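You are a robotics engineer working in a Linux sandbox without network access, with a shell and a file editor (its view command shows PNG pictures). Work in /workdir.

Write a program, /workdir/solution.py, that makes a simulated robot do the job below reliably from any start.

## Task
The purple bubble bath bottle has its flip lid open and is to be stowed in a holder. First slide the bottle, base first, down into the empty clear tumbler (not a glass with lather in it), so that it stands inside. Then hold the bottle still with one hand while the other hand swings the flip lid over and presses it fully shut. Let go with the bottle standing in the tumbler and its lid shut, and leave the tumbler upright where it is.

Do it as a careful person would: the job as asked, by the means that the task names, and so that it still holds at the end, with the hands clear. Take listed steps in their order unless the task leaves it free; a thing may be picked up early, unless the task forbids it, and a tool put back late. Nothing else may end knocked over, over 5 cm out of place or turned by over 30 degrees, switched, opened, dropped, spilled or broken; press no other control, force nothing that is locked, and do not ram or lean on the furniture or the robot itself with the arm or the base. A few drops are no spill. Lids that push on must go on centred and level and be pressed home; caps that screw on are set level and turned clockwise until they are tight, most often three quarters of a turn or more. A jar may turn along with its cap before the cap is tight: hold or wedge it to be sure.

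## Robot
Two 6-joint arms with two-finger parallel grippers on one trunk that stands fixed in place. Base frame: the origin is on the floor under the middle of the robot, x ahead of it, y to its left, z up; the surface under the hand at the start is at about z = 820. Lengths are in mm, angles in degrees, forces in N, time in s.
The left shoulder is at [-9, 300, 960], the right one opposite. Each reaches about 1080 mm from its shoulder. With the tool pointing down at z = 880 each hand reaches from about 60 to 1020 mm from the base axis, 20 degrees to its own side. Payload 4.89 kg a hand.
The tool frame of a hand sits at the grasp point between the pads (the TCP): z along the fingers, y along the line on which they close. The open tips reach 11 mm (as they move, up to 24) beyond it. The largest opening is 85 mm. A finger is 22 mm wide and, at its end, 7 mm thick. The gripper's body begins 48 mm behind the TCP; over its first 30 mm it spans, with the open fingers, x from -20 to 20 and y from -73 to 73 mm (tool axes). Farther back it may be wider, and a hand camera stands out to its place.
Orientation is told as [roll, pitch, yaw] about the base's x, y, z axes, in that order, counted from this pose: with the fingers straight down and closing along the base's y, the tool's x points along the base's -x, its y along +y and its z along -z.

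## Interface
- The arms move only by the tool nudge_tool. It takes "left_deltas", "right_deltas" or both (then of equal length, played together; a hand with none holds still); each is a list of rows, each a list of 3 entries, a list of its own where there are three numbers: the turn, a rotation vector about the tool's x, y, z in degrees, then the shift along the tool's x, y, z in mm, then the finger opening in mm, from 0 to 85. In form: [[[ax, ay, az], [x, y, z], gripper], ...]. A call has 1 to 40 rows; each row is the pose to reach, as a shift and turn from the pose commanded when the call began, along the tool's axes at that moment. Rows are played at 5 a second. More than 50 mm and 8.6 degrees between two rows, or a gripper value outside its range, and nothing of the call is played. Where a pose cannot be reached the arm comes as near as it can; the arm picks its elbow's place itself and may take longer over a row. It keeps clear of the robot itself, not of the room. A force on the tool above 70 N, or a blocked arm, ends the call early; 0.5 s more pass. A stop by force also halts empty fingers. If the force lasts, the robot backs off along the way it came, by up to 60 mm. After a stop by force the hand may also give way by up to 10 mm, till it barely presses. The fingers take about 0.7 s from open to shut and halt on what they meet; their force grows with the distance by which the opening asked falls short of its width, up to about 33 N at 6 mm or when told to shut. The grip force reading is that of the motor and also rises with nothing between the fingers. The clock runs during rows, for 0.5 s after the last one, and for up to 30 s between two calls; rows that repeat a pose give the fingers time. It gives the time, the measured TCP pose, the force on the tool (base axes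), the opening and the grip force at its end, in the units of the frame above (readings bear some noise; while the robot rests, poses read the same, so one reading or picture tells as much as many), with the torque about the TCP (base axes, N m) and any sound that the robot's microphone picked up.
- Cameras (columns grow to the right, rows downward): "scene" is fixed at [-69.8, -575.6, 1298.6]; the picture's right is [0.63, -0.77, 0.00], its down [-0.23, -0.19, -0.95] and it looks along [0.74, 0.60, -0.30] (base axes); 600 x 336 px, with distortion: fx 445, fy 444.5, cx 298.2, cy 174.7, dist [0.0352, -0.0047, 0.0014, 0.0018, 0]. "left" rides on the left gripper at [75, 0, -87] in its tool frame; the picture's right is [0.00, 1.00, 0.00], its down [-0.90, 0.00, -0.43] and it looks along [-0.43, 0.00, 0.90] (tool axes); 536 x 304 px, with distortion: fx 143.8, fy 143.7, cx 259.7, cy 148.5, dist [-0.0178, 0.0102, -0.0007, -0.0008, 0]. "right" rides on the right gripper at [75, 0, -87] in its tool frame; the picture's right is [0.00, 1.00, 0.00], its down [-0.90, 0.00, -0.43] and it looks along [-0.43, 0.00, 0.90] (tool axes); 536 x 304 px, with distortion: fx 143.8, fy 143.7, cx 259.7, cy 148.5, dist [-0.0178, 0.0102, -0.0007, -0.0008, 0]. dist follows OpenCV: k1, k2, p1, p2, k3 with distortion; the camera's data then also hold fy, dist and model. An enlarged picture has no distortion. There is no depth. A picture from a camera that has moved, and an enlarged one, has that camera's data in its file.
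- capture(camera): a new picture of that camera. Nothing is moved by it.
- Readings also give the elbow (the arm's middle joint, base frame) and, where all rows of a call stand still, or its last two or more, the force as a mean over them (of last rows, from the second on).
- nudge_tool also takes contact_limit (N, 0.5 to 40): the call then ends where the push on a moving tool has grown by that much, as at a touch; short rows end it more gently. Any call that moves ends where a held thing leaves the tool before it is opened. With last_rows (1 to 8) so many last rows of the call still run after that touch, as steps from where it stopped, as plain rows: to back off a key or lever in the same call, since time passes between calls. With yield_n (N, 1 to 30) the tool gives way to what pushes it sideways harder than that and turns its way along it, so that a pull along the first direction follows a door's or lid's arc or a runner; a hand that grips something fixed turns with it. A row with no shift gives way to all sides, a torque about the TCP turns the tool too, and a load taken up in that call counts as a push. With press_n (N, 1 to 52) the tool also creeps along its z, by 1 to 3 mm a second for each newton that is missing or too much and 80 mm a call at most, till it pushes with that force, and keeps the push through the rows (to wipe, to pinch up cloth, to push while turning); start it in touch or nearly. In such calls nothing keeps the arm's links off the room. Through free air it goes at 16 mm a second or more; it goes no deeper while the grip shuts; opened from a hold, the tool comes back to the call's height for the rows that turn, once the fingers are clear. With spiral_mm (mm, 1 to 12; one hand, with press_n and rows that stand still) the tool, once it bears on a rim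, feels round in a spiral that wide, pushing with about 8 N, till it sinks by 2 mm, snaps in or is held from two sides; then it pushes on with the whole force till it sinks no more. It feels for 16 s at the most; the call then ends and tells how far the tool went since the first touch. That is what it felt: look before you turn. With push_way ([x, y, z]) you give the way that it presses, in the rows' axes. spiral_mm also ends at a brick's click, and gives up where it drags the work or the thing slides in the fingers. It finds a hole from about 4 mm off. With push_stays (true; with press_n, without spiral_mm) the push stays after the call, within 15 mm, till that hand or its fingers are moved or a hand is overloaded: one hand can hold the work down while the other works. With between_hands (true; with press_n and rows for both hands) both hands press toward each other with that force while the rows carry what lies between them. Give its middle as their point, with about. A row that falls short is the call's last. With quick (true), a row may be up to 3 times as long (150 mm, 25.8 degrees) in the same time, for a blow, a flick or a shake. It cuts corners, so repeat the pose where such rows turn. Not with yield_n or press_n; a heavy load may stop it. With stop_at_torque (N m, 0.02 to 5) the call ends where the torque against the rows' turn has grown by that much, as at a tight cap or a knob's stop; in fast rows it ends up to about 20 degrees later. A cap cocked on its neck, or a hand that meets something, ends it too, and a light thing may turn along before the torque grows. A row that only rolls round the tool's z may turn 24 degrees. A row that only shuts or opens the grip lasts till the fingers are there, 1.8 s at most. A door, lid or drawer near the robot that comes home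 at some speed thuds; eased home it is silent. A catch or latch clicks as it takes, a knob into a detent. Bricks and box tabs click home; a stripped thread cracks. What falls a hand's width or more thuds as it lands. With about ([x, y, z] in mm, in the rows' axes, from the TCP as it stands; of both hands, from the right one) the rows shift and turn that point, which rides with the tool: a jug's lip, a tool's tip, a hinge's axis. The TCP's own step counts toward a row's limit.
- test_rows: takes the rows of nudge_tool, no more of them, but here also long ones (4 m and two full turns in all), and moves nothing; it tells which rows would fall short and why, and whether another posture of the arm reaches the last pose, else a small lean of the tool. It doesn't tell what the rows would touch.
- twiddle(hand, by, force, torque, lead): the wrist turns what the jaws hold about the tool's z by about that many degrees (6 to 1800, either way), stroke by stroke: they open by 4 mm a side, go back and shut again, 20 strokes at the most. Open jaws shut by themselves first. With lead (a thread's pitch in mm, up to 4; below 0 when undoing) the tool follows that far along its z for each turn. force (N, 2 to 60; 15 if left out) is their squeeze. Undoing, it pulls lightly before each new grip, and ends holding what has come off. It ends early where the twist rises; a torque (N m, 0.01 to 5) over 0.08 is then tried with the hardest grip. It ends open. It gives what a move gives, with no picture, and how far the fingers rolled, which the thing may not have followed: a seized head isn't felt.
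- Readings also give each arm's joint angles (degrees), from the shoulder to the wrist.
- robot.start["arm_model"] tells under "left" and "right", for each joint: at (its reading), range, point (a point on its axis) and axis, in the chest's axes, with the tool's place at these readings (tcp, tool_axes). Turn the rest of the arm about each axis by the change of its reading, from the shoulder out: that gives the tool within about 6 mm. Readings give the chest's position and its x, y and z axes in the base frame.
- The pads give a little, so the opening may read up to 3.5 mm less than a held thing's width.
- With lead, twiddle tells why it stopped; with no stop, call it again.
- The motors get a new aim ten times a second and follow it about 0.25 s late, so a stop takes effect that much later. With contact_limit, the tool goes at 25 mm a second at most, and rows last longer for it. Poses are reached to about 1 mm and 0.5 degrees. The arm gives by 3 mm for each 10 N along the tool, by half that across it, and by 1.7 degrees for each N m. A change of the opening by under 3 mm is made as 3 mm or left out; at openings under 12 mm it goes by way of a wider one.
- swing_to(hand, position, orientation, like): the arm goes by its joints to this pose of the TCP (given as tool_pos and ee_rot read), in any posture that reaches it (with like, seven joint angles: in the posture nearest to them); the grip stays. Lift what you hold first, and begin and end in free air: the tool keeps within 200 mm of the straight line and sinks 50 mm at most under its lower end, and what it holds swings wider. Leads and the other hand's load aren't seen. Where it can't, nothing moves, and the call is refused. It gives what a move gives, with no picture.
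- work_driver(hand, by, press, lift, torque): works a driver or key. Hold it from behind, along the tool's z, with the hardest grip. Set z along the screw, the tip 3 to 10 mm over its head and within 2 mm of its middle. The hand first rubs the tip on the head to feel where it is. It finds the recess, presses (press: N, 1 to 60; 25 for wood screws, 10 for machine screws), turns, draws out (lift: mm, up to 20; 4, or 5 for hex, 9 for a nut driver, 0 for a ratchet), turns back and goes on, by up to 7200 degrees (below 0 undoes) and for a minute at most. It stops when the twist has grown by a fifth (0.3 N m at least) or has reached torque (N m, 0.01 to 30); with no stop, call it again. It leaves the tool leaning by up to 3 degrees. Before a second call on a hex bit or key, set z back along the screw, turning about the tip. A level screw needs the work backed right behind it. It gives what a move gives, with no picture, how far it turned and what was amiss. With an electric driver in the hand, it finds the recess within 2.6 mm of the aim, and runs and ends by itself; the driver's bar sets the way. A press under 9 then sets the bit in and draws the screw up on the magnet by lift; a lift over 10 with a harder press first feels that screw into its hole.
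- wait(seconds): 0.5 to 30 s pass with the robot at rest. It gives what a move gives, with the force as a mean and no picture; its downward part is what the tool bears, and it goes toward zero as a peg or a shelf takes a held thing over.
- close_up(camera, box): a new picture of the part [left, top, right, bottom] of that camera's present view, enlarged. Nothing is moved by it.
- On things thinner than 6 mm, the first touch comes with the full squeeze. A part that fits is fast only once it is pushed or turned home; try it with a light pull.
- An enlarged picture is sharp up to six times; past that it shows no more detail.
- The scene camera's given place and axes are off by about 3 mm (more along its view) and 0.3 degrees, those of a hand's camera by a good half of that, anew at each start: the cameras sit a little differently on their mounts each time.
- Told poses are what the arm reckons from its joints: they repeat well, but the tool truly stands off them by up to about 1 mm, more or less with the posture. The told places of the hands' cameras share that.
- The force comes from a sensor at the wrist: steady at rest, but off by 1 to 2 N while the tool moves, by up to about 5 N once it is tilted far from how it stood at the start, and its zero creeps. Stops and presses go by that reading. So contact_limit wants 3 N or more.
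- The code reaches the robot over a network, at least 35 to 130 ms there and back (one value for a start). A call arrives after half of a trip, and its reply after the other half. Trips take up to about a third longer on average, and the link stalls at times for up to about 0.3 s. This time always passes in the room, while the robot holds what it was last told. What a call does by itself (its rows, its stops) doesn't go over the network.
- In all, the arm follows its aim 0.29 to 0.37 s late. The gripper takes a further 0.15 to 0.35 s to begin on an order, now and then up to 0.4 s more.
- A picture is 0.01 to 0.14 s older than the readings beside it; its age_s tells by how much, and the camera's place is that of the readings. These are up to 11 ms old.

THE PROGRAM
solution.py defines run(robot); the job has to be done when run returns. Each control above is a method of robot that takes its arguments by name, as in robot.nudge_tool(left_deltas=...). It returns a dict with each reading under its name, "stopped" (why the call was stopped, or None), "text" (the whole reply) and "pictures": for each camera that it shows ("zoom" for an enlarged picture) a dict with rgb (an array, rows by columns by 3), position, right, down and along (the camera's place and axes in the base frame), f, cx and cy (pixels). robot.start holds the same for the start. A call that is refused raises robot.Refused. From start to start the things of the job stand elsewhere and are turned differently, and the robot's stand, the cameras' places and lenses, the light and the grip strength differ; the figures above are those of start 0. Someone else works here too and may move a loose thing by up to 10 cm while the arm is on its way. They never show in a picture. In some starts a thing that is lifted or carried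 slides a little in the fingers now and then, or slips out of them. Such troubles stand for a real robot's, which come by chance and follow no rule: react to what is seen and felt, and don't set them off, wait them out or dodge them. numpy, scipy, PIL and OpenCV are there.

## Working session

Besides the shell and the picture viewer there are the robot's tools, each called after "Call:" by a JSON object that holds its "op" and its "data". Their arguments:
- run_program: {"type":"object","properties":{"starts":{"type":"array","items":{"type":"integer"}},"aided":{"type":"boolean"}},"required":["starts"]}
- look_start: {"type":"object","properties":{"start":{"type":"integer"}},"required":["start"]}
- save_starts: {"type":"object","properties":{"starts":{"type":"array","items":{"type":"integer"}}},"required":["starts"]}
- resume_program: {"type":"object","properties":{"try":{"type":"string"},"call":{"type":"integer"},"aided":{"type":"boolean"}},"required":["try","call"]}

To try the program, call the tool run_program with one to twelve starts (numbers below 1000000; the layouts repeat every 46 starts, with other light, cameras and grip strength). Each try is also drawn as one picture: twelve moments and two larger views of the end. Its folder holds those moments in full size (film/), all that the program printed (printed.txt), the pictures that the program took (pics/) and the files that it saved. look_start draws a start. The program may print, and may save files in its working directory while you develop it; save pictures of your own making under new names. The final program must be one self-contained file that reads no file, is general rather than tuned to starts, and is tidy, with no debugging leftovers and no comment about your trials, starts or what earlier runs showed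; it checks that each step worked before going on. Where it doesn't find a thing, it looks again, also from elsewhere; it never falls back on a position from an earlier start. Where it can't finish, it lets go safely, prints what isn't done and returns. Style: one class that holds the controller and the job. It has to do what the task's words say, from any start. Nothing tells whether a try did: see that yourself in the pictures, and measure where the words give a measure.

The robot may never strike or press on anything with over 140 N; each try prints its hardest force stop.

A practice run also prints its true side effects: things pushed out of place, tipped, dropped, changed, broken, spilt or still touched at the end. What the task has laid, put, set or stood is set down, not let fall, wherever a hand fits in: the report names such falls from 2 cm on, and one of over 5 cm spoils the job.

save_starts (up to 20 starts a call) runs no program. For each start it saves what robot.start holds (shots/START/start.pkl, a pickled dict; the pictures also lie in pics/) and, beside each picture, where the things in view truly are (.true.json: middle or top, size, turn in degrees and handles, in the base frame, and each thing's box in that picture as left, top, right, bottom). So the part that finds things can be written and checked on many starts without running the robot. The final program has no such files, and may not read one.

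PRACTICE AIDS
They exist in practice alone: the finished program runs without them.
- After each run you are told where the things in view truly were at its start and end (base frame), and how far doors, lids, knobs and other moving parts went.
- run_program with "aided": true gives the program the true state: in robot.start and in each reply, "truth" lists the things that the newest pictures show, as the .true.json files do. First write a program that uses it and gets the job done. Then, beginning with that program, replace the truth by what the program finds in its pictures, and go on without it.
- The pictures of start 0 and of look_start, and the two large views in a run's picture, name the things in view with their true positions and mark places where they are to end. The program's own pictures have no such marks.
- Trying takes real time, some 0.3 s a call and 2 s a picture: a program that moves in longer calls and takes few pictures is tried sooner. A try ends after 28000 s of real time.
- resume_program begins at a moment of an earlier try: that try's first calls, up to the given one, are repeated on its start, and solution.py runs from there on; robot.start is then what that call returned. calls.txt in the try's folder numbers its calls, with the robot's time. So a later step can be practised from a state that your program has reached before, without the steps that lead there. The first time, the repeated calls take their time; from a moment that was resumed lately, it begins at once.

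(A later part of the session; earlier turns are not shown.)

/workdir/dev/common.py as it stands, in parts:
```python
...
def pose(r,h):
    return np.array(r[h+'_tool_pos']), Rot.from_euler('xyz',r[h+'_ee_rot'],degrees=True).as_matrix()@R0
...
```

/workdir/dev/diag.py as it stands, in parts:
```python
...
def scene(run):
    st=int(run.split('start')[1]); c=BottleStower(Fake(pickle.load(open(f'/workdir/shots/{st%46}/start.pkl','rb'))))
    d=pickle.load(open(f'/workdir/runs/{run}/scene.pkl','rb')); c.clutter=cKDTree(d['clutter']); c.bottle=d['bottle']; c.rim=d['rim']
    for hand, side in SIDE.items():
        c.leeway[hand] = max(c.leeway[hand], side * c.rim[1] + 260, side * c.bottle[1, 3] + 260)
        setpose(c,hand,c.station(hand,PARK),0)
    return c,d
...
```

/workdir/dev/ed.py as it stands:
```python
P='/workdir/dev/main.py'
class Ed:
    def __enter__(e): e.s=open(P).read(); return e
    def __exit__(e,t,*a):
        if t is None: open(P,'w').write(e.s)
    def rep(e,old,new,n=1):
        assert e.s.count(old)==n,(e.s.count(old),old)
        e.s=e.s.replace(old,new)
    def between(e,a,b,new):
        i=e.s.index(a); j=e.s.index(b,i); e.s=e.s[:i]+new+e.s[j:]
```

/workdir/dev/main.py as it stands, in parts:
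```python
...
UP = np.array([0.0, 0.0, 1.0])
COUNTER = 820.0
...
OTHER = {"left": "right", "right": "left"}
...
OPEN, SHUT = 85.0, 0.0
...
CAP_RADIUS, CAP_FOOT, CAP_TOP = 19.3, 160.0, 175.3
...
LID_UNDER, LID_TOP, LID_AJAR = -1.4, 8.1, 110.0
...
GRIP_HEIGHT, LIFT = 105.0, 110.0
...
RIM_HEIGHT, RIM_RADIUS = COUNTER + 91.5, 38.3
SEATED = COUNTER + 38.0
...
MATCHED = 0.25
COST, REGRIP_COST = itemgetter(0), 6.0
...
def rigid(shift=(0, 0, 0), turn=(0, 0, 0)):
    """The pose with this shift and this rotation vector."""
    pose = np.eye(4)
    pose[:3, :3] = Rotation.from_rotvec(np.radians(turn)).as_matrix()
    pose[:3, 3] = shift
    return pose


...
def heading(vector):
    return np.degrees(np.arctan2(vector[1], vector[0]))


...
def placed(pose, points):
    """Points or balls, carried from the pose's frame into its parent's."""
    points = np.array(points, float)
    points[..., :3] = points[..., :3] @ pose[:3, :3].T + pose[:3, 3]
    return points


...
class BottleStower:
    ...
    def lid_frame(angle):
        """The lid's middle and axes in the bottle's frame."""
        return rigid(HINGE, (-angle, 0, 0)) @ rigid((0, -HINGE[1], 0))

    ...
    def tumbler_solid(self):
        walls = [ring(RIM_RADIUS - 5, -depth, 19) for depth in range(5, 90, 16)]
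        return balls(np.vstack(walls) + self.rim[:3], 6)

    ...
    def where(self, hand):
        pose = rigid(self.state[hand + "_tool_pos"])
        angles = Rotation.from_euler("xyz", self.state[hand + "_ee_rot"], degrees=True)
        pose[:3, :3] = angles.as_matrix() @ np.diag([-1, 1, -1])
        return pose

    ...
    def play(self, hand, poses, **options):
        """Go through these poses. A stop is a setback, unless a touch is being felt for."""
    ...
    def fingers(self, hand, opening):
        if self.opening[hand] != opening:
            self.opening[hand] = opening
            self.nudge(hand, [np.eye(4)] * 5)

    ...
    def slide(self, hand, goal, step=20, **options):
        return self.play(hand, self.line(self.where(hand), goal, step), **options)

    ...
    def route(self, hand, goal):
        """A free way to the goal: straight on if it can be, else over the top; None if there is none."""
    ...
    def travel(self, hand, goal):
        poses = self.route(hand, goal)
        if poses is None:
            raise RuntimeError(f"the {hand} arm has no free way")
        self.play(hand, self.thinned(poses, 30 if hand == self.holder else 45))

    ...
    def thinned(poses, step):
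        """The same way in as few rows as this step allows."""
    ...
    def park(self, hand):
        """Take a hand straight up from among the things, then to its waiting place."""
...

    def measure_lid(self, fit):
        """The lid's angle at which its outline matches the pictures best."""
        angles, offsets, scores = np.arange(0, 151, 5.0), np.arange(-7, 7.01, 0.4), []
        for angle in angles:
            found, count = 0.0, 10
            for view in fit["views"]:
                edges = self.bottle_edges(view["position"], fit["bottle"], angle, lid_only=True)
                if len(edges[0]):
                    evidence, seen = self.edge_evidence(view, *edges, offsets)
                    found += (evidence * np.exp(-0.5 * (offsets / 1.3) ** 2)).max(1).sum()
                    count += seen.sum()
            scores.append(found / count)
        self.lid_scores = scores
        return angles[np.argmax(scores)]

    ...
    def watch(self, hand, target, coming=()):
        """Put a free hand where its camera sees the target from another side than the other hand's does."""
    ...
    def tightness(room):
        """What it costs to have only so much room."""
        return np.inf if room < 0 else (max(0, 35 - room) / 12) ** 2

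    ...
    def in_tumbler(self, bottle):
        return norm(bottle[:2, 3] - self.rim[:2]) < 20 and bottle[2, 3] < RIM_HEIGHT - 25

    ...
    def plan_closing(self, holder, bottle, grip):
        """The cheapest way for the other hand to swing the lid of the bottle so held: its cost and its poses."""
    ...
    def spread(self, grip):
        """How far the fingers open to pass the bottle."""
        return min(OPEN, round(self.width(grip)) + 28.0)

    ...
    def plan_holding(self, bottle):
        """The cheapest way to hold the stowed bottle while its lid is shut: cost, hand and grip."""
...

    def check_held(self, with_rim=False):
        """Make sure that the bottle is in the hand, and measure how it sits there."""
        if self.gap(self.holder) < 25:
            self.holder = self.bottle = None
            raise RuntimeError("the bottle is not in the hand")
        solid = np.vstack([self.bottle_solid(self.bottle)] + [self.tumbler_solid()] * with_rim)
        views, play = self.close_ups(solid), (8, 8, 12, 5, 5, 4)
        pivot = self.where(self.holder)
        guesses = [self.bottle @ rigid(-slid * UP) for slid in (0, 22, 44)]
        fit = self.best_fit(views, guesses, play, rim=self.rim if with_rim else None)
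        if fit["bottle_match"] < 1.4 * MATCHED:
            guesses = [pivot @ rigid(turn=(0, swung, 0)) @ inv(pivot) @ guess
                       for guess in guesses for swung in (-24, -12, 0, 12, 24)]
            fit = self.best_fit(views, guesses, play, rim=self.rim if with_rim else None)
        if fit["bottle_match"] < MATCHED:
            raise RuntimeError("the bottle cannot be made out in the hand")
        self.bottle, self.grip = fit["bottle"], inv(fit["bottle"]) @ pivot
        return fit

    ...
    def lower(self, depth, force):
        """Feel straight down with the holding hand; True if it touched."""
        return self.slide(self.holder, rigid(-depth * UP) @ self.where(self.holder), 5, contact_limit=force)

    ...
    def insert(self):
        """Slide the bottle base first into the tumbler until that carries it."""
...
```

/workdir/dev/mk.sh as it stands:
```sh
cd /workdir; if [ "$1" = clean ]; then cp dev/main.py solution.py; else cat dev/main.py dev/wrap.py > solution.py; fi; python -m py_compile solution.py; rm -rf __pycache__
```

```bash
cd /workdir; cat > dev/lg.py <<'E'
import sys,re
# usage: lg.py run [from_call] [to_call]  -- compact log
r=sys.argv[1]; a=int(sys.argv[2]) if len(sys.argv)>2 else 0; b=int(sys.argv[3]) if len(sys.argv)>3 else 10**6
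for l in open(f'runs/{r}/log.txt'):
    m=re.search(r'#(\d+)',l)
    if not m or not a<=int(m.group(1))<=b: continue
    if '!!' in l and ' glass ' in l: continue
    l=re.sub(r' r\d+ ',' ',l.rstrip()); l=l.replace("['press_n', 'push_way', 'about']",'ROCK').replace("['press_n', 'push_way']",'PRESS').replace("['contact_limit']",'FEEL'); l=re.sub(r'stopped in (row \d+) \(\w+ hand\): the force.*?w ',r'\1 ',l)
    l=re.sub(r' m (\S+ )+?(\S+ B)',r' m \2',l); l=re.sub(r'(-> \S+) .*',r'\1',l) if 'measure_lid' in l and '-v' not in sys.argv else l
    l=re.sub(r'\.\d(?=[,\]])','',l)
    print(l[:190])
E
for s in 12 14 15 17 18 19 20 21 22 23; do echo -n "$s: "; grep -E "plan_grip" runs/025_start$s/log.txt | head -1 | cut -d' ' -f5-9 | tr '\n' ' '; grep -E " (seat|check_held|let_go|attempt) " runs/025_start$s/log.txt | sed -E 's/^#([0-9]+) t[0-9]+ r[0-9]+ ([a-z_]+).*ttilt ([0-9]+).*/\2:\3/' | sed 's/check_held/c/' | tr '\n' ' ' | cut -c1-170; echo; done; python dev/lg.py 025_start21 40 165
```

```text
12: left bearing 180 dip 35 c:1 c:0 c:0 c:0 seat:1 c:1 c:1 c:2 let_go:4 attempt:4 

14: right bearing 180 dip 35 c:1 c:0 c:1 c:0 seat:3 c:3 c:3 c:4 let_go:6 attempt:6 

15: left bearing 180 dip 22 c:1 c:0 c:1 c:1 seat:0 c:0 c:0 c:0 let_go:1 attempt:1 

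17: left bearing 0 dip 22 c:0 c:5 c:1 c:1 c:1 seat:2 c:2 c:3 c:4 let_go:6 attempt:6 

18: right bearing 0 dip 35 c:0 c:0 c:1 c:1 seat:0 c:0 c:1 c:1 let_go:1 attempt:1 

19: right bearing 180 dip 35 c:1 c:0 c:3 c:0 c:0 seat:1 c:1 let_go:1 c:2 c:2 c:2 c:3 c:3 c:4 attempt:4 let_go:6 seat:3 c:3 c:4 c:4 let_go:6 attempt:6 

20: right bearing 90 dip 35 c:0 c:1 c:1 c:1 seat:0 c:0 c:0 c:0 let_go:0 attempt:0 

21: right bearing -90 dip 35 c:0 c:1 c:0 c:0 seat:1 c:1 let_go:1 c:2 c:3 c:3 c:4 attempt:4 let_go:6 attempt:6 attempt:6 attempt:6 attempt:6 attempt:6 attempt:6 attempt:6 

22: right bearing 0 dip 22 c:0 c:0 c:1 c:0 c:0 seat:1 c:1 c:1 c:3 let_go:6 attempt:6 

23: right bearing 0 dip 35 c:0 c:1 c:0 c:0 seat:0 c:0 c:0 c:0 let_go:0 attempt:0 

#45 t86 check_bottle m 0.37 B [924, 49, 819] yaw 95 tilt 0.7 err [-0, -2, -0] 1 ttilt 0 Terr [-3, -1] lid 110/110
#45 t86 measure_lid -> 110.0
#45 t86 plan_grip right bearing -90 dip 35 cost 15.8 allow 0 h 108 drag None
#53 t120 check_bottle m 0.54 B [923, 50, 819] yaw 94 tilt 0.4 err [-2, -1, -0] -0 ttilt 0 Terr [-3, -1] lid 110/110
#57 t123 check_bottle m 0.53 B [923, 50, 819] yaw 94 tilt 0.3 err [-2, -1, -0] 0 ttilt 0 Terr [-3, -1] lid 110/110
#61 t125 check_bottle m 0.50 B [922, 49, 819] yaw 93 tilt 0.5 err [-3, -2, -0] -1 ttilt 0 Terr [-3, -1] lid 110/110
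#62 t128 close_on B [922, 49, 819] yaw 93 tilt 0.5 err [-3, -1, -0] -1 ttilt 0 Terr [-3, -1] lid 110/110 grip [0, 3, 108] gap 66.5
#66 t131 check_held m 0.53 B [923, 49, 930] yaw 91 tilt 0.6 err [-2, -1, 0] -3 ttilt 0 Terr [-3, -1] lid 110/110 grip [1, 3, 106] gap 66.5
#73 t154 check_held m 0.43/0.64 B [758, -16, 966] yaw 132 tilt 0.6 err [-1, -2, 0] -2 ttilt 1 Terr [-3, -1] lid 110/110 grip [0, 3, 107] gap 66.5
#77 t157 check_held m 0.51/0.73 B [759, -17, 925] yaw 133 tilt 0.1 err [-1, -2, 1] -2 ttilt 0 Terr [-2, -1] lid 110/110 grip [0, 2, 106] gap 66.5
     #78 right FEEL [757, -19, 970] F [2, -1, -3] gap 66.5 stopped in row 15 (right hand): the force on the tool changed by as much as []
#81 t162 check_held m 0.38/0.71 B [760, -17, 863] yaw 134 tilt 0.3 err [-1, -2, 1] 0 ttilt 0 Terr [-2, -2] lid 110/110 grip [0, 3, 107] gap 66.5
     #82 right ROCK [757, -21, 965] F [1, -1, 16] gap 66.5  []
     #83 right ROCK [758, -18, 962] F [2, -1, 17] gap 66.5  []
     #84 right ROCK [757, -19, 960] F [3, -3, 17] gap 66.0  []
     #85 right ROCK [758, -20, 957] F [2, -0, 17] gap 66.0  []
#85 t181 seat B [760, -17, 850] yaw 134 tilt 0.2 err [-2, -3, -4] -0 ttilt 1 Terr [-1, -2] lid 110/110 grip [0, 3, 107] gap 66.0
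#88 t181 check_held m 0.39 B [761, -18, 855] yaw 133 tilt 0.6 err [-1, -3, -0] -1 ttilt 1 Terr [-1, -2] lid 110/110 grip [1, 4, 102] gap 66.0
#88 t181 measure_lid -> 110.0
#90 t187 let_go B [761, -18, 855] yaw 133 tilt 0.6 err [-1, -3, -0] -1 ttilt 1 Terr [-1, -2] lid 110/110
#93 t187 check_bottle m 0.52 B [760, -16, 854] yaw 134 tilt 1.2 err [-0, -2, -0] 0 ttilt 1 Terr [-1, -2] lid 110/110
#93 t187 plan_grip left bearing 180 dip 22 cost 1.8 allow 0 h 107 drag None
#101 t204 check_bottle m 0.57 B [760, -16, 854] yaw 133 tilt 1.3 err [-0, -1, -1] -1 ttilt 1 Terr [-1, -2] lid 110/110
#105 t207 check_bottle m 0.56 B [759, -15, 854] yaw 133 tilt 1.1 err [-1, -0, -0] -1 ttilt 1 Terr [-1, -2] lid 110/110
#109 t209 check_bottle m 0.48 B [759, -15, 854] yaw 133 tilt 1.3 err [-1, -0, -0] -1 ttilt 1 Terr [-1, -2] lid 110/110
#110 t212 close_on B [759, -15, 854] yaw 133 tilt 1.3 err [-1, 0, -0] -1 ttilt 1 Terr [-1, -2] lid 110/110 grip [4, 0, 106] gap 40.5
#114 t215 check_held m 0.51 B [759, -13, 856] yaw 134 tilt 1.5 err [-1, 0, 1] -0 ttilt 2 Terr [-1, -3] lid 110/110 grip [4, 0, 104] gap 40.5
     #117 right FEEL [759, -18, 1048] F [0, 0, -0] gap 85.2  []
     #118 right PRESS [759, -18, 1015] F [0, -3, 13] gap 85.2  []
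#120 t231 swing_lid B [759, -13, 856] yaw 134 tilt 1.5 err [-0, 0, 1] 1 ttilt 3 Terr [0, -4] lid 0/116 grip [4, 0, 104] gap 40.5
#123 t231 check_held m 0.43 B [757, -13, 855] yaw 132 tilt 2.6 err [-1, -0, -0] -1 ttilt 3 Terr [0, -4] lid 0/116 grip [4, -0, 106] gap 40.5
#123 t231 measure_lid -> 115.0
#127 t234 check_held m 0.51 B [757, -12, 857] yaw 133 tilt 3.0 err [-1, 0, 1] 0 ttilt 3 Terr [1, -4] lid 115/116 grip [4, 0, 104] gap 40.5
     #130 right FEEL [761, -20, 1049] F [0, -0, -0] gap 85.2  []
     #131 right PRESS [759, -19, 1013] F [0, -6, 18] gap 85.7  []
#133 t250 swing_lid B [757, -12, 857] yaw 133 tilt 3.0 err [-1, 0, 2] 0 ttilt 4 Terr [2, -5] lid 0/123 grip [4, 0, 104] gap 40.5
#136 t250 check_held m 0.45 B [755, -12, 854] yaw 131 tilt 3.6 err [-2, 0, -0] -2 ttilt 4 Terr [2, -5] lid 0/123 grip [4, -0, 106] gap 40.5
#136 t250 measure_lid -> 125.0
#136 t250 swing_lid B [755, -12, 854] yaw 131 tilt 3.6 err [-2, 0, -0] -2 ttilt 4 Terr [2, -5] lid 125/123 grip [4, -0, 106] gap 40.5
#136 t250 attempt B [755, -12, 854] yaw 131 tilt 3.6 err [-2, 0, -0] -2 ttilt 4 Terr [2, -5] lid 125/123 grip [4, -0, 106] gap 40.5
  !! #137 bubble bath bottle [762, -16, 943] 133.0 -> [765, -19, 941] 133.0 tilt 6
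#138 t256 let_go B [755, -12, 854] yaw 131 tilt 3.6 err [-5, 3, 1] -2 ttilt 6 Terr [1, -3] lid 125/123
#141 t267 clear_hands B [755, -12, 854] yaw 131 tilt 3.6 err [-5, 3, 1] -2 ttilt 6 Terr [1, -3] lid 125/123
```

```bash
cd /workdir; python dev/lg.py 025_start19 60 260 | grep -v find_
```

```text
#60 t118 check_bottle m 0.65 B [652, -89, 819] yaw -99 tilt 0.3 err [-0, -3, -1] -0 ttilt 0 Terr [-4, -0] lid 115/110
#61 t120 close_on B [652, -89, 819] yaw -99 tilt 0.3 err [-0, -3, -1] -0 ttilt 0 Terr [-4, -0] lid 115/110 grip [3, 0, 108] gap 40.9
#65 t123 check_held m 0.64 B [650, -88, 898] yaw -99 tilt 0.5 err [-0, -2, -0] 0 ttilt 1 Terr [-4, -0] lid 115/111 grip [3, 0, 138] gap 41.2
#73 t145 check_held m 0.67/0.69 B [761, -0, 966] yaw 167 tilt 0.1 err [-4, 1, 0] -1 ttilt 0 Terr [-4, -0] lid 115/111 grip [1, 1, 137] gap 41.2
#77 t147 check_held m 0.63/0.78 B [765, -0, 926] yaw 167 tilt 3.1 err [-3, 1, 1] -1 ttilt 3 Terr [-4, 0] lid 115/111 grip [-2, 1, 138] gap 40.9
#81 t149 check_held m 0.63/0.78 B [762, 0, 924] yaw 167 tilt 0.2 err [-3, 1, 1] -1 ttilt 0 Terr [-4, 0] lid 115/111 grip [-2, 1, 138] gap 40.9
     #82 right FEEL [765, -0, 1002] F [1, 1, -3] gap 40.9 stopped in row 14 (right hand): the force on the tool changed by as much as []
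#85 t153 check_held m 0.56/0.77 B [763, 0, 864] yaw 168 tilt 0.0 err [-2, 1, 0] 0 ttilt 0 Terr [-3, 1] lid 115/111 grip [-2, 0, 138] gap 40.9
     #86 right ROCK [764, -1, 998] F [1, -0, 16] gap 40.9  []
     #87 right ROCK [766, -0, 996] F [3, 0, 16] gap 40.9  []
     #88 right ROCK [767, 0, 994] F [3, 0, 16] gap 40.9  []
     #89 right ROCK [766, -0, 994] F [3, 0, 17] gap 40.9  []
     #90 right ROCK [767, -0, 993] F [2, 0, 17] gap 40.9  []
#90 t176 seat B [764, 1, 854] yaw 168 tilt 0.2 err [-2, 0, 0] 0 ttilt 1 Terr [-2, 1] lid 115/111 grip [-2, 0, 138] gap 40.9
#93 t176 check_held m 0.54 B [762, 1, 855] yaw 168 tilt 1.0 err [-4, 1, 0] 0 ttilt 1 Terr [-2, 1] lid 115/111 grip [-2, 0, 138] gap 40.9
#93 t176 measure_lid -> 95.0
#95 t182 let_go B [762, 1, 855] yaw 168 tilt 1.0 err [-4, 2, 0] 0 ttilt 1 Terr [-2, 1] lid 95/111
#98 t182 check_bottle m 0.56 B [760, 1, 855] yaw 168 tilt 1.9 err [-4, 2, 1] -0 ttilt 1 Terr [-2, 1] lid 95/111
#98 t182 plan_grip left bearing 180 dip 22 cost 1.8 allow 0 h 107 drag None
#106 t199 check_bottle m 0.61 B [763, -1, 853] yaw 167 tilt 1.7 err [-2, -0, -0] -1 ttilt 1 Terr [-2, 1] lid 95/111
#110 t202 check_bottle m 0.60 B [764, -1, 853] yaw 167 tilt 1.9 err [-1, -1, -1] -1 ttilt 1 Terr [-2, 1] lid 95/111
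#114 t204 check_bottle m 0.57 B [762, -1, 853] yaw 167 tilt 1.7 err [-2, -1, -0] -1 ttilt 1 Terr [-2, 1] lid 95/111
#115 t207 close_on B [762, -1, 853] yaw 167 tilt 1.7 err [-2, -0, -0] -1 ttilt 2 Terr [-2, 1] lid 95/111 grip [2, -0, 108] gap 40.9
#119 t209 check_held m 0.54 B [762, -1, 855] yaw 167 tilt 2.2 err [-2, -1, -0] -1 ttilt 2 Terr [-2, 1] lid 95/111 grip [2, -2, 106] gap 40.9
     #122 right FEEL [762, -5, 1048] F [0, 0, -0] gap 69.2  []
     #123 right PRESS [762, -5, 1026] F [1, -0, 14] gap 69.7  []
#125 t224 swing_lid B [762, -1, 855] yaw 167 tilt 2.2 err [-2, -1, -0] -1 ttilt 2 Terr [-1, 2] lid 0/78 grip [2, -2, 106] gap 40.9
#128 t224 check_held m 0.57 B [761, -2, 854] yaw 167 tilt 2.3 err [-3, -1, -1] -0 ttilt 2 Terr [-1, 2] lid 0/78 grip [2, -2, 107] gap 40.9
#128 t224 measure_lid -> 75.0
#132 t228 check_held m 0.57 B [761, -1, 855] yaw 166 tilt 2.4 err [-2, -1, 0] -1 ttilt 2 Terr [-1, 2] lid 75/78 grip [2, -1, 106] gap 40.9
     #135 right FEEL [763, -6, 1048] F [0, 0, -0] gap 69.2  []
     #136 right PRESS [762, -6, 1024] F [3, 1, 21] gap 70.0  []
#138 t242 swing_lid B [761, -1, 855] yaw 166 tilt 2.4 err [-2, -0, 0] -1 ttilt 3 Terr [0, 2] lid 0/74 grip [2, -1, 106] gap 40.9
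#141 t242 check_held m 0.56 B [759, -2, 854] yaw 167 tilt 3.2 err [-2, -2, -0] -0 ttilt 3 Terr [0, 2] lid 0/74 grip [2, -2, 107] gap 40.9
#141 t242 measure_lid -> 70.0
#145 t245 check_held m 0.56 B [759, -1, 855] yaw 166 tilt 3.5 err [-3, -1, 0] -1 ttilt 3 Terr [0, 2] lid 70/74 grip [2, -2, 106] gap 40.9
     #148 right FEEL [765, -5, 1048] F [0, 0, 0] gap 69.2  []
     #149 right PRESS [763, -5, 1019] F [3, 2, 22] gap 69.7  []
#151 t260 swing_lid B [759, -1, 855] yaw 166 tilt 3.5 err [-3, -1, 0] -1 ttilt 4 Terr [1, 1] lid 0/67 grip [2, -2, 106] gap 40.9
#154 t260 check_held m 0.56 B [758, -1, 854] yaw 167 tilt 4.1 err [-2, -1, -1] -0 ttilt 4 Terr [1, 1] lid 0/67 grip [2, -1, 107] gap 40.9
#154 t260 measure_lid -> 65.0
#154 t260 attempt B [758, -1, 854] yaw 167 tilt 4.1 err [-2, -1, -1] -0 ttilt 4 Terr [1, 1] lid 65/67 grip [2, -1, 107] gap 40.9
  !! #155 bubble bath bottle [767, -2, 943] 167.0 -> [771, -4, 941] 167.0 tilt 6
#156 t265 let_go B [758, -1, 854] yaw 167 tilt 4.1 err [-6, 0, 0] -0 ttilt 6 Terr [0, 2] lid 65/67
#159 t276 clear_hands B [758, -1, 854] yaw 167 tilt 4.1 err [-6, 0, 0] -0 ttilt 6 Terr [0, 2] lid 65/67
#200 t341 check_bottle m 0.42 B [760, -1, 853] yaw 167 tilt 5.8 err [-2, -1, -0] -0 ttilt 6 Terr [-3, 0] lid 65/67
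#200 t341 measure_lid -> 65.0
#200 t341 plan_grip left bearing 180 dip 22 cost 1.8 allow 0 h 107 drag None
#207 t357 check_bottle m 0.62 B [761, -2, 853] yaw 166 tilt 5.9 err [-1, -2, -0] -1 ttilt 6 Terr [-3, 0] lid 65/67
#211 t359 check_bottle m 0.61 B [762, -2, 853] yaw 166 tilt 5.9 err [-0, -2, -0] -1 ttilt 6 Terr [-3, 0] lid 65/67
#215 t362 check_bottle m 0.56 B [761, -2, 853] yaw 167 tilt 5.8 err [-1, -2, -0] -0 ttilt 6 Terr [-3, 0] lid 65/67
#216 t364 close_on B [761, -2, 853] yaw 167 tilt 5.8 err [-1, -0, -1] -0 ttilt 6 Terr [-4, 1] lid 65/67 grip [3, 0, 108] gap 40.9
     #217 left ROCK [760, -3, 959] F [4, -1, 20] gap 40.9  []
#217 t369 seat B [765, -4, 851] yaw 167 tilt 1.0 err [-0, 0, -1] 1 ttilt 3 Terr [-1, 0] lid 65/67 grip [3, 0, 108] gap 40.9
#220 t369 check_held m 0.55 B [758, -3, 853] yaw 165 tilt 3.3 err [-1, -2, -0] -1 ttilt 3 Terr [-0, 0] lid 65/67 grip [4, -2, 106] gap 40.9
#220 t369 measure_lid -> 65.0
#224 t374 check_held m 0.56 B [756, -1, 853] yaw 165 tilt 3.9 err [-2, -0, 0] -1 ttilt 4 Terr [-0, 0] lid 65/67 grip [3, -1, 105] gap 40.9
     #227 right FEEL [764, -9, 1063] F [0, 0, 0] gap 0.0 stopped in row 6 (right hand): the force on the tool changed by as much as  ['heard: click']
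     #228 right PRESS [764, -9, 1063] F [2, -0, 13] gap 0.0  []
#230 t389 swing_lid B [756, -1, 853] yaw 165 tilt 3.9 err [-2, -0, 0] -1 ttilt 4 Terr [0, -0] lid 0/-0 grip [3, -1, 105] gap 40.9
#233 t389 check_held m 0.55 B [756, -2, 852] yaw 165 tilt 4.4 err [-2, -1, -0] -1 ttilt 4 Terr [1, -0] lid 0/-0 grip [3, -2, 106] gap 40.9
#233 t389 measure_lid -> 0.0
#235 t394 let_go B [756, -2, 852] yaw 165 tilt 4.4 err [-5, -1, 0] -1 ttilt 6 Terr [-0, 0] lid 0/-0
#238 t394 check_bottle m 0.61 B [758, -2, 851] yaw 165 tilt 5.8 err [-0, -2, -0] -1 ttilt 6 Terr [-0, 0] lid 0/-0
#238 t394 measure_lid -> 0.0
#238 t394 attempt B [758, -2, 851] yaw 165 tilt 5.8 err [-0, -2, -0] -1 ttilt 6 Terr [-0, 0] lid 0/-0
#241 t406 clear_hands B [758, -2, 851] yaw 165 tilt 5.8 err [-0, -2, -0] -1 ttilt 6 Terr [-0, 0] lid 0/-0
```

```bash
cd /workdir; python dev/lg.py 025_start13 40 | grep -vE "find_tumbler|ROCK|measure_lid" | awk '!/check_bottle/ || ++n%3==1' | cut -c1-175; echo; python dev/lg.py 025_start25 56 | grep -vE "find_tumbler|ROCK|check_bottle|check_held" | cut -c1-175
```

```text
#45 t72 check_bottle m 0.45 B [872, 68, 819] yaw 61 tilt 0.4 err [0, 0, -0] -0 ttilt 0 Terr [-2, -1] lid 110/110
#45 t72 plan_grip left bearing -90 dip 35 cost 17.4 allow 0 h 108 drag None
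#61 t117 check_bottle m 0.50 B [872, 68, 820] yaw 61 tilt 0.1 err [-0, 1, 0] -0 ttilt 0 Terr [-2, -1] lid 110/110
#62 t120 close_on B [872, 68, 820] yaw 61 tilt 0.1 err [-1, 0, 0] -0 ttilt 0 Terr [-2, -1] lid 110/110 grip [-0, 3, 107] gap 66.5
#66 t122 check_held m 0.56 B [873, 68, 932] yaw 61 tilt 0.6 err [-0, 0, 1] -0 ttilt 0 Terr [-2, -1] lid 110/110 grip [-0, 3, 105] gap 66.5
     #69 left [] [839, 18, 1042] F [0, 1, 0] gap 1.8 stopped in row 4 (left hand): the held thing left the tool; the commanded p ['heard: thud']
#69 t137 attempt B [841, 16, 937] yaw 56 tilt 0.6 err [-33, -38, 115] -19 ttilt 6 Terr [-2, -1] lid 110/108 grip [-0, 3, 105] gap 1.8
  !! #70 bubble bath bottle [876, 55, 909] 75.0 -> [868, 58, 908] 75.0 tilt 1
#72 t145 clear_hands Terr [-2, -1] lid 110/108
#106 t180 find_bottle m 0.54 B [866, 56, 819] yaw 74 tilt 0.6 err [0, -1, -0] -1 ttilt 0 Terr [-2, -1] lid 110/108
#111 t206 plan_grip left bearing -90 dip 35 cost 14.6 allow 0 h 108 drag None
#123 t248 check_bottle m 0.62 B [866, 58, 820] yaw 74 tilt 0.4 err [-0, 0, -0] -1 ttilt 0 Terr [-2, -1] lid 110/108
#128 t253 close_on B [865, 58, 820] yaw 74 tilt 0.4 err [-0, 0, 0] -1 ttilt 0 Terr [-2, -1] lid 110/108 grip [-0, 3, 107] gap 66.5
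#132 t256 check_held m 0.55 B [864, 60, 901] yaw 75 tilt 0.5 err [-0, 0, 1] -0 ttilt 1 Terr [-2, -1] lid 110/106 grip [-0, 2, 135] gap 66.5
     #135 left [] [630, -202, 1098] F [-0, 1, 2] gap 38.5 stopped in row 23 (left hand): the held thing left the tool; the commanded  []
#135 t272 attempt B [631, -204, 962] yaw 28 tilt 0.1 err [-2, -8, 50] 4 ttilt 5 Terr [-2, -1] lid 110/70 grip [-0, 2, 135] gap 38.5
  !! #136 spare tumbler [608, -222, 866] 163.0 -> [606, -233, 866] -174.0 tilt 0
     #137 left FEEL [864, 60, 1007] F [0, 0, 0] gap 38.1 stopped in row 15 (left hand): the force on the tool changed by as much as  []
#137 t280 set_down B [866, 58, 871] yaw 43 tilt 0.2 err [0, -8, 50] 4 ttilt 4 Terr [-0, 9] lid 110/69 grip [-0, 2, 135] gap 38.1
  !! #138 bubble bath bottle [866, 67, 909] 39.0 -> [871, 73, 908] 39.0 tilt 0
#139 t284 let_go B [866, 58, 871] yaw 43 tilt 0.2 err [-4, -14, 51] 4 ttilt 0 Terr [-0, 9] lid 110/70
#141 t291 clear_hands B [866, 58, 871] yaw 43 tilt 0.2 err [-4, -14, 51] 4 ttilt 0 Terr [-0, 9] lid 110/70
#176 t329 find_bottle m 0.46 B [870, 71, 819] yaw 38 tilt 0.3 err [-0, -1, -0] -1 ttilt 0 Terr [-3, -1] lid 110/70
#182 t354 plan_grip right bearing 0 dip 35 cost 9.3 allow 0 h 108 drag None
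#190 t376 check_bottle m 0.64 B [869, 72, 820] yaw 39 tilt 0.2 err [-1, -0, -0] 0 ttilt 0 Terr [-3, -1] lid 70/70
#199 t383 close_on B [869, 72, 820] yaw 39 tilt 0.1 err [-0, -1, 0] -0 ttilt 0 Terr [-3, -1] lid 70/70 grip [-4, 0, 108] gap 40.9
#203 t386 check_held m 0.61 B [869, 72, 931] yaw 39 tilt 0.6 err [-0, -0, 2] -0 ttilt 0 Terr [-3, -1] lid 70/70 grip [-5, -0, 106] gap 40.9
#211 t404 check_held m 0.58/0.63 B [601, -234, 965] yaw 22 tilt 4.4 err [-0, -0, 1] -3 ttilt 5 Terr [-3, -1] lid 70/70 grip [4, 0, 107] gap 40.9
#215 t407 check_held m 0.58/0.67 B [605, -232, 925] yaw 22 tilt 0.2 err [-1, -0, 0] -2 ttilt 0 Terr [-0, 0] lid 70/70 grip [4, 0, 107] gap 40.9
     #216 right FEEL [608, -230, 969] F [-1, -0, -1] gap 40.9 stopped in row 15 (right hand): the force on the tool changed by as much as []
#219 t411 check_held m 0.48/0.75 B [604, -232, 862] yaw 21 tilt 0.1 err [-1, -0, 0] -3 ttilt 0 Terr [-0, -0] lid 70/70 grip [4, 0, 107] gap 40.9
#223 t430 seat B [605, -233, 856] yaw 21 tilt 0.2 err [-0, -0, 0] -3 ttilt 0 Terr [-0, -0] lid 70/70 grip [4, 0, 107] gap 40.9
#226 t430 check_held m 0.47 B [605, -232, 856] yaw 21 tilt 0.4 err [-0, -0, 1] -3 ttilt 0 Terr [-0, -0] lid 70/70 grip [3, 0, 107] gap 40.9
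#230 t435 check_held m 0.45 B [605, -232, 856] yaw 23 tilt 0.1 err [-0, -0, 1] -1 ttilt 0 Terr [-0, -0] lid 70/70 grip [4, 0, 107] gap 40.9
     #233 left FEEL [605, -228, 1064] F [-0, -0, 1] gap 0.0 row 6 ['heard: click']
     #234 left PRESS [604, -228, 1063] F [-0, 0, 15] gap 0.0  []
#236 t450 swing_lid B [605, -232, 856] yaw 23 tilt 0.1 err [-0, -0, 1] -1 ttilt 0 Terr [-0, 0] lid 0/-0 grip [4, 0, 107] gap 40.9
#239 t450 check_held m 0.42 B [605, -233, 856] yaw 21 tilt 0.3 err [-0, -0, 1] -3 ttilt 0 Terr [-0, 0] lid 0/-0 grip [3, 0, 107] gap 40.9
#241 t456 let_go B [605, -233, 856] yaw 21 tilt 0.3 err [-0, -0, 1] -3 ttilt 0 Terr [-0, -0] lid 0/-0
#244 t456 check_bottle m 0.49 B [606, -232, 856] yaw 23 tilt 0.3 err [0, -0, 0] -1 ttilt 0 Terr [-0, -0] lid 0/-0
#244 t456 attempt B [606, -232, 856] yaw 23 tilt 0.3 err [0, -0, 0] -1 ttilt 0 Terr [-0, -0] lid 0/-0
#247 t466 clear_hands B [606, -232, 856] yaw 23 tilt 0.3 err [0, -0, 0] -1 ttilt 0 Terr [-0, -0] lid 0/-0

#61 t103 close_on B [866, 28, 819] yaw -13 tilt 0.6 err [-1, 0, -0] 0 ttilt 0 Terr [-2, -1] lid 110/110 grip [-3, 0, 107] gap 40.8
     #68 left [] [763, -11, 1055] F [-0, 0, -1] gap 0.0 stopped in row 5 (left hand): the held thing left the tool; the commanded p ['heard: click']
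#68 t114 attempt B [766, -12, 949] yaw -25 tilt 0.4 err [-126, 12, 195] 155 ttilt 90 Terr [-2, -1] lid 110/0 grip [-3, -0, 106] gap 0.0
#71 t122 clear_hands Terr [-2, -1] lid 110/0
#105 t159 find_bottle m 0.51 B [896, 64, 836] yaw -180 tilt 90.8 err [3, 0, -6] 0 ttilt 90 Terr [-2, -1] lid 110/0
#111 t193 measure_lid -> 0.0
#111 t193 plan_grip left bearing 90 dip -18 cost 15.4 allow 0 h 23 drag ([812, -43, 840], 0)
#129 t230 close_on B [893, 64, 840] yaw 180 tilt 90.2 err [0, 0, -0] -0 ttilt 90 Terr [-2, -1] lid 0/0 grip [-0, -4, 22] gap 66.8
#134 t244 let_go B [811, 46, 841] yaw 180 tilt 90.2 err [0, 0, 0] -0 ttilt 90 Terr [-2, -1] lid 0/0
#134 t244 plan_grip right bearing 90 dip 22 cost 5.8 allow 0 h 107 drag None
#153 t274 close_on B [812, 47, 840] yaw -180 tilt 90.7 err [1, -0, -2] 0 ttilt 90 Terr [-2, -1] lid 0/0 grip [1, -5, 106] gap 66.3
     #170 right FEEL [657, -39, 970] F [2, -3, -3] gap 66.3 stopped in row 15 (right hand): the force on the tool changed by as much as []
#180 t337 seat B [665, -36, 851] yaw -83 tilt 0.0 err [0, 0, -2] -0 ttilt 1 Terr [0, 0] lid 0/-0 grip [0, -8, 108] gap 66.0
#183 t337 measure_lid -> 0.0
#198 t364 measure_lid -> 70.0
#198 t364 open_lid B [665, -38, 852] yaw -83 tilt 0.8 err [1, 0, -2] 0 ttilt 1 Terr [0, 1] lid 70/73 grip [0, -9, 106] gap 66.0
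     #206 left FEEL [665, -36, 1062] F [-0, 0, 1] gap 0.0 row 6 ['heard: click']
     #207 left PRESS [665, -36, 1061] F [-0, 0, 14] gap 0.0  []
#209 t388 swing_lid B [665, -39, 852] yaw -84 tilt 1.3 err [1, 0, -2] -1 ttilt 1 Terr [0, 1] lid 0/-0 grip [0, -9, 106] gap 66.0
#212 t388 measure_lid -> 0.0
#214 t394 let_go B [665, -38, 853] yaw -83 tilt 1.0 err [1, 1, -2] -0 ttilt 1 Terr [0, 1] lid 0/-0
#217 t394 measure_lid -> 0.0
#217 t394 attempt B [666, -39, 853] yaw -83 tilt 1.3 err [1, 1, -2] -0 ttilt 1 Terr [0, 1] lid 0/-0
#220 t405 clear_hands B [666, -39, 853] yaw -83 tilt 1.3 err [1, 1, -2] -0 ttilt 1 Terr [0, 1] lid 0/-0
```

```bash
cd /workdir; python - <<'E'
import sys; sys.path.insert(0,'dev')
from ed import Ed
with Ed() as e:
    e.rep('''        """Go through these poses. A stop is a setback, unless a touch is being felt for."""''',
          '''        """Go through these poses. True if a touch that was felt for, or a sliding load, ended that early."""''')
    e.rep('''            if stopped and "contact_limit" in options:
                return True''','''            if stopped and ("contact_limit" in options or hand == self.holder and "left the tool" in stopped):
                return True''')
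    e.rep('''        self.play(hand, self.thinned(poses, 30 if hand == self.holder else 45))''','''        return self.play(hand, self.thinned(poses, 30 if hand == self.holder else 45))

    def rise(self, hand, height):
        self.slide(hand, rigid(height * UP) @ self.where(hand), 14)''')
    e.rep('''        poses = [self.where(OTHER[hand]), *coming]
''','''        self.fingers(hand, SHUT)
        poses = [self.where(OTHER[hand]), *coming]
''')
    e.rep('''            if self.route(hand, pose):
                return self.travel(hand, pose)
''','''            if self.route(hand, pose):
                self.travel(hand, pose)
                return
''')
    e.rep('''        backs, path = np.arange(34.0, 3, -1), []
        for angle in np.r_[np.arange(self.lid_angle + 22, 22, -11), 16]:''','''        backs, path = np.arange(34.0 + max(0, self.lid_angle - LID_AJAR), 3, -1), []
        for angle in np.r_[np.arange(min(self.lid_angle + 22, LID_STOP + 4), 22, -11), 16]:''')
    e.rep("LID_UNDER, LID_TOP, LID_AJAR = -1.4, 8.1, 110.0","LID_UNDER, LID_TOP, LID_AJAR, LID_STOP = -1.4, 8.1, 110.0, 150.0")
    e.rep("np.arange(0, 151, 5.0)","np.arange(0, LID_STOP + 1, 5)")
    e.rep('''        guesses = [self.bottle @ rigid(-slid * UP) for slid in (0, 22, 44)]
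''','''        slides = [0] + [slid for slid in np.subtract(SLID_HEIGHTS, self.grip[2, 3]) if abs(slid) > 12]
        guesses = [self.bottle @ rigid(-slid * UP) for slid in slides]
''')
    e.rep('''        if fit["bottle_match"] < MATCHED:
            raise RuntimeError("the bottle cannot be made out in the hand")''','''        if fit["bottle_match"] < MATCHED:
            raise RuntimeError("the bottle cannot be made out in the hand")''')
    e.rep("GRIP_HEIGHT, LIFT = 105.0, 110.0\n","GRIP_HEIGHT, SLID_HEIGHTS, LIFT = 105.0, (127.0, 148.0, 169.0), 110.0\n")
    e.rep('''        self.slide(self.holder, rigid(LIFT * UP) @ self.where(self.holder), 14)
        self.check_held()
        if self.grip[2, 3] > GRIP_HEIGHT + 42:
            raise RuntimeError("the bottle has slid too far in the fingers")
''','''        self.rise(self.holder, LIFT)
        self.check_held()
        if self.grip[2, 3] > GRIP_HEIGHT + 42:
            raise RuntimeError("the bottle has slid too far in the fingers")

    def carry(self, bottle):
        """Bring the held bottle to this pose. If it slides on the way, lift it clear and see how it hangs."""
        while self.travel(self.holder, bottle @ self.grip):
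            self.grip = rigid((SLID_HEIGHTS[-1] - self.grip[2, 3]) * UP) @ self.grip
            self.rise(self.holder, 60)
            self.check_held()
''')
    e.rep('''        above = rigid((RIM_HEIGHT + 55 - SEATED) * UP) @ target @ self.grip
        self.park(OTHER[hand])
        self.travel(hand, above)
        self.watch(OTHER[hand], self.rim[:3] + 70 * UP, [target @ self.grip, above])''','''        self.park(OTHER[hand])
        self.carry(rigid((RIM_HEIGHT + 55 - SEATED) * UP) @ target)
        self.watch(OTHER[hand], self.rim[:3] + 70 * UP, [target @ self.grip, self.where(hand)])''')
    e.rep('''                self.slide(self.holder, rigid(max(0, RIM_HEIGHT + 55 - self.bottle[2, 3]) * UP) @ self.where(self.holder))
''','''                self.rise(self.holder, max(0, RIM_HEIGHT + 55 - self.bottle[2, 3]))
''')
    e.rep('''            fit = self.check_held(with_rim=True)
            if fit["rim_match"] < MATCHED or''','''            fit = self.check_held(with_rim=True)
            if self.in_tumbler(self.bottle):
                return
            if fit["rim_match"] < MATCHED or''')
    e.rep('''            self.slide(self.holder, rigid((RIM_HEIGHT + 45 - self.bottle[2, 3]) * UP) @ self.where(self.holder), 10)
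''','''            self.rise(self.holder, RIM_HEIGHT + 45 - self.bottle[2, 3])
''')
    e.rep("(0,) + (3, 4.5, 3, 0, -3, -4.5, -3, 0) * 2 + (0, 0)","(0,) + (1.5, 3, 1.5, 0, -1.5, -3, -1.5, 0) * 2 + (0, 0)")
    e.rep("about=placed(in_tool, 18 * UP).tolist())","about=placed(in_tool, 8 * UP).tolist())")
    e.rep('''        self.slide(hand, rigid(60 * UP) @ self.where(hand))
        self.lid_angle, self.pressed''','''        self.rise(hand, 60)
        self.lid_angle, self.pressed''')
    e.rep('''            tool = rigid((*self.picked_at, COUNTER), (heading(self.bottle[:3, 0]) + turn) * UP) @ self.grip
            poses = [rigid(height * UP) @ tool, tool, tool @ rigid(-95 * UP)]
            room = self.room(hand, poses, self.spread(self.grip), [self.tumbler_solid()])
            options.append((self.tightness(room + 6) + abs(turn) / 8, poses[0]))
        self.travel(hand, min(options, key=COST)[1])
        self.lower(height + 60, 5)''','''            standing = rigid((*self.picked_at, COUNTER), (heading(self.bottle[:3, 0]) + turn) * UP)
            tool = standing @ self.grip
            poses = [rigid(height * UP) @ tool, tool, tool @ rigid(-95 * UP)]
            room = self.room(hand, poses, self.spread(self.grip), [self.tumbler_solid()])
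            options.append((self.tightness(room + 6) + abs(turn) / 8, rigid(height * UP) @ standing))
        self.carry(min(options, key=COST)[1])
        self.lower(height + 70, 5)''')
E
cat dev/off.py dev/diag.py | head -70
```

```text
import sys; sys.path.insert(0,'/workdir/dev')
import pickle,time,numpy as np
from main import *
class Fake:
    class Refused(Exception): pass
    def __init__(s,start): s.start=dict(start)
    def capture(s,camera): return {'pictures':{camera:s.start['pictures'][camera]}}
def setpose(c,h,T,gap=None):
    c.state=dict(c.state); c.state[h+'_tool_pos']=T[:3,3]; c.state[h+'_ee_rot']=Rotation.from_matrix(T[:3,:3]@np.diag([-1,1,-1])).as_euler('xyz',degrees=True)
    if gap is not None: c.state[h+'_finger_gap']=gap
def load(run):
    st=int(run.split('start')[1]); c=BottleStower(Fake(pickle.load(open(f'/workdir/shots/{st%46}/start.pkl','rb'))))
    V,T=pickle.load(open(f'/workdir/runs/{run}/out.pkl','rb'))[:2]; out=[]
    for v in V:
        if 'tool' in v:
            M=np.eye(4); M[:3,3],M[:3,:3]=v['tool']; setpose(c,v['cam'],M,0 if run[:3]=='014' else 85)
        out.append(c.prepared({k:x for k,x in v.items() if k!='tool'},v['cam']))
    return c,out,T
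if __name__=='__main__':
    for run in sys.argv[1:]:
        c,V,T=load(run); t=time.time(); al=c.align; log=[]
        def spy(*a,**k):
            f=al(*a,**k); log.append(f); return f
        c.align=spy
        c.find_tumbler(V); t1=time.time()-t
        print(run,'T',(c.rim[:2]-T['spare tumbler']['centre'][:2]).round(1),[(f['rim'].round().astype(int).tolist(),round(float(f['rim_match']),2)) for f in log],round(t1,1)); log.clear()
        f=c.find_bottle(V); b=T['bubble bath bottle']
        print('   B',(c.bottle[:2,3]-b['centre'][:2]).round(1),round(wrapped(heading(c.bottle[:3,0])-b['yaw']),1),[round(float(f['bottle_match']),2) for f in log],round(time.time()-t-t1,1),'lid',c.measure_lid(f),np.round(c.lid_scores[::2],2).tolist())
import sys; sys.path.insert(0,'/workdir/dev')
from off import *
def scene(run):
    st=int(run.split('start')[1]); c=BottleStower(Fake(pickle.load(open(f'/workdir/shots/{st%46}/start.pkl','rb'))))
    d=pickle.load(open(f'/workdir/runs/{run}/scene.pkl','rb')); c.clutter=cKDTree(d['clutter']); c.bottle=d['bottle']; c.rim=d['rim']
    for hand, side in SIDE.items():
        c.leeway[hand] = max(c.leeway[hand], side * c.rim[1] + 260, side * c.bottle[1, 3] + 260)
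        setpose(c,hand,c.station(hand,PARK),0)
    return c,d
def why(c,hand,pose,opening=OPEN):
    a=c.arm_solid(hand,pose,opening)
    if a is None: return 'IK'
    d=c.clutter.query(a[:,:3]); k=(d[0]-a[:,3]).argmin()
    return f"cnt {(a[:,2]-a[:,3]).min()-COUNTER+15:.0f} lee {c.leeway[hand]-c.sprawl(hand,a)+10:.0f} clut {(d[0]-a[:,3]).min():.0f}@{c.clutter.data[d[1][k]].astype(int).tolist()}"
if __name__=='__main__':
    c,d=scene(sys.argv[1]); print(c.bottle.round(2),c.rim)
    for hand,bearing,dip in product(SIDE,(0,180,90,270),(10,22,35,46)):
        grip = pointing(GRIP_HEIGHT * UP, bearing, dip) @ rigid(-5 * UP); tool=c.bottle@grip
        print(hand,bearing,dip,round(heading(tool[:3,2])),[why(c,hand,p) for p in (tool,tool@rigid(-90*UP),c.standoff(tool),rigid(110*UP)@tool)])
```

```bash
cd /workdir; cat > /tmp/t.py <<'E'
import sys; sys.path.insert(0,'/workdir/dev')
from diag import *
for run in ('025_start21','025_start19','025_start12','025_start18','018_start4','018_start24'):
    c,d=scene(run); out=[]
    for yaw in (133,-50,40):
        c.bottle=rigid((*c.rim[:2],855),yaw*UP); row=[]
        for lid in (110,125,140,150):
            c.lid_angle=lid; p=c.plan_holding(c.bottle); row.append(f'{p[0]:.1f}')
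        out.append('/'.join(row))
    print(run,c.rim[:2].round(),out)
E
python /tmp/t.py; grep -n "" runs/025_start21/calls.txt | sed -n '136,143p'
```

```text
025_start21 [759. -16.] ['1.8/inf/6.9/inf', '5.0/inf/8.3/inf', '1.7/inf/5.8/inf']
025_start19 [763.  -1.] ['1.8/inf/6.8/inf', '5.0/8.2/8.3/inf', '1.7/inf/5.8/inf']
025_start12 [363.  19.] ['4.2/5.4/6.4/inf', '3.7/5.3/6.7/inf', '2.2/3.3/4.8/inf']
025_start18 [549. 427.] ['8.7/inf/inf/inf', '5.8/7.1/7.1/inf', '1.8/3.3/4.9/inf']
018_start4 [ 387. -423.] ['3.8/5.2/5.2/inf', '2.6/4.6/4.9/inf', '3.1/4.0/6.4/inf']
018_start24 [851. 199.] ['9.6/inf/inf/inf', '7.1/9.1/9.0/inf', '1.7/inf/6.1/inf']
136:136 250.4 s close_up
137:137 253.4 s nudge_tool
138:138 255.8 s nudge_tool
139:139 260.1 s nudge_tool
140:140 262.3 s nudge_tool
141:141 267.1 s nudge_tool
142:142 267.2 s capture
143:143 267.3 s capture
```

```bash
cd /workdir; python - <<'E'
import sys; sys.path.insert(0,'dev')
from ed import Ed
with Ed() as e:
    e.between('''        backs, path = np.arange(34.0 + max''','''    def plan_closing(''','''        backs, path = np.arange(40.0, 3, -1), []
        for angle in np.r_[np.arange(min(self.lid_angle + 22, LID_STOP + 4), 22, -11), 16]:
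            lid, away = bottle @ self.lid_frame(angle), (bottle @ self.lid_frame(min(angle, LID_AJAR)))[:3, 2]
            tips = placed(lid, (0, -8, LID_TOP)) + backs[:, None] * away
            x, y, z = placed(inv(lid), tips[:, None] + hand[:, :3]).transpose(2, 0, 1)
            apart = np.hypot(np.maximum(np.hypot(x, y + 1) - CAP_RADIUS - 1, 0), z - np.clip(z, LID_UNDER, LID_TOP))
            touching = (apart < hand[:, 3]).any(1)
            if touching[0]:
                return None
            tip = tips[touching.argmax()] + (9 if angle > LID_STOP else 1) * away
            path.append(rigid(tip - 18 * tool[:3, 2]) @ tool)
        return path

''')
E
python /tmp/t.py; sh dev/mk.sh
```

```text
025_start21 [759. -16.] ['1.8/1.8/1.8/1.8', '1.8/5.0/1.8/1.8', '1.7/1.7/1.7/1.7']
025_start19 [763.  -1.] ['1.8/1.8/1.8/1.8', '1.8/5.0/1.8/1.8', '1.7/1.7/1.7/1.7']
025_start12 [363.  19.] ['3.8/3.8/3.8/3.2', '3.6/3.7/3.6/2.9', '2.2/2.2/2.2/2.2']
025_start18 [549. 427.] ['8.7/8.9/8.9/10.4', '5.3/5.3/5.3/5.3', '1.1/1.8/1.1/1.1']
018_start4 [ 387. -423.] ['3.6/4.1/5.0/4.5', '1.2/1.2/1.2/1.2', '2.6/3.1/2.6/2.6']
018_start24 [851. 199.] ['9.6/9.8/9.8/10.2', '6.7/6.7/6.7/6.7', '1.7/1.7/1.7/1.7']
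```

Call:
{"op": "resume_program", "data": {"try": "025_start21", "call": 141, "aided": true}}

```text
start 21: the program ran to its end; ended at 408 s after 85 calls; force stops 0; side effects: none; picture: runs/026_start21/film.png
truly, at the start (base frame, mm): bubble bath bottle middle [926.0, 52.0, 908.0], turned 94.0 degrees; spare tumbler middle [762.0, -15.0, 866.0], turned -15.0 degrees; bubble bath bottle flip lid middle [896.0, 50.0, 1014.0], turned to 110.0 degrees (shut 0.0, open 150.0)
truly, at the end (base frame, mm): bubble bath bottle middle [762.0, -17.0, 939.0], turned 133.0 degrees; spare tumbler middle [757.0, -10.0, 866.0], turned -13.0 degrees; bubble bath bottle flip lid middle [767.0, -24.0, 1032.0], turned to -0.0 degrees (shut 0.0, open 150.0)
truly, parts that move: bubble bath bottle flip lid turns from 0 (shut) to 150 (open) degrees: 110 at the start, -0 to 126.2 on the way, -0 at the end; wall cabinet mirror door turns from 0 (shut) to 105 (open) degrees: 0 at the start, 0 to 0 on the way, 0 at the end; dish soap pump slides from 0 (shut) to 15 (open) mm: -0 at the start, -0 to -0 on the way, -0 at the end; top right drawer slides from 0 (shut) to 380 (open) mm: 0 at the start, 0 to 0 on the way, 0 at the end; top left drawer slides from 0 (shut) to 380 (open) mm: 0 at the start, 0 to 0 on the way, 0 at the end; hair dryer switch slides from 0 (shut) to 22 (open) mm: -0 at the start, -0 to -0 on the way, -0 at the end
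Done: the bottle stands in the tumbler with its lid shut.
```

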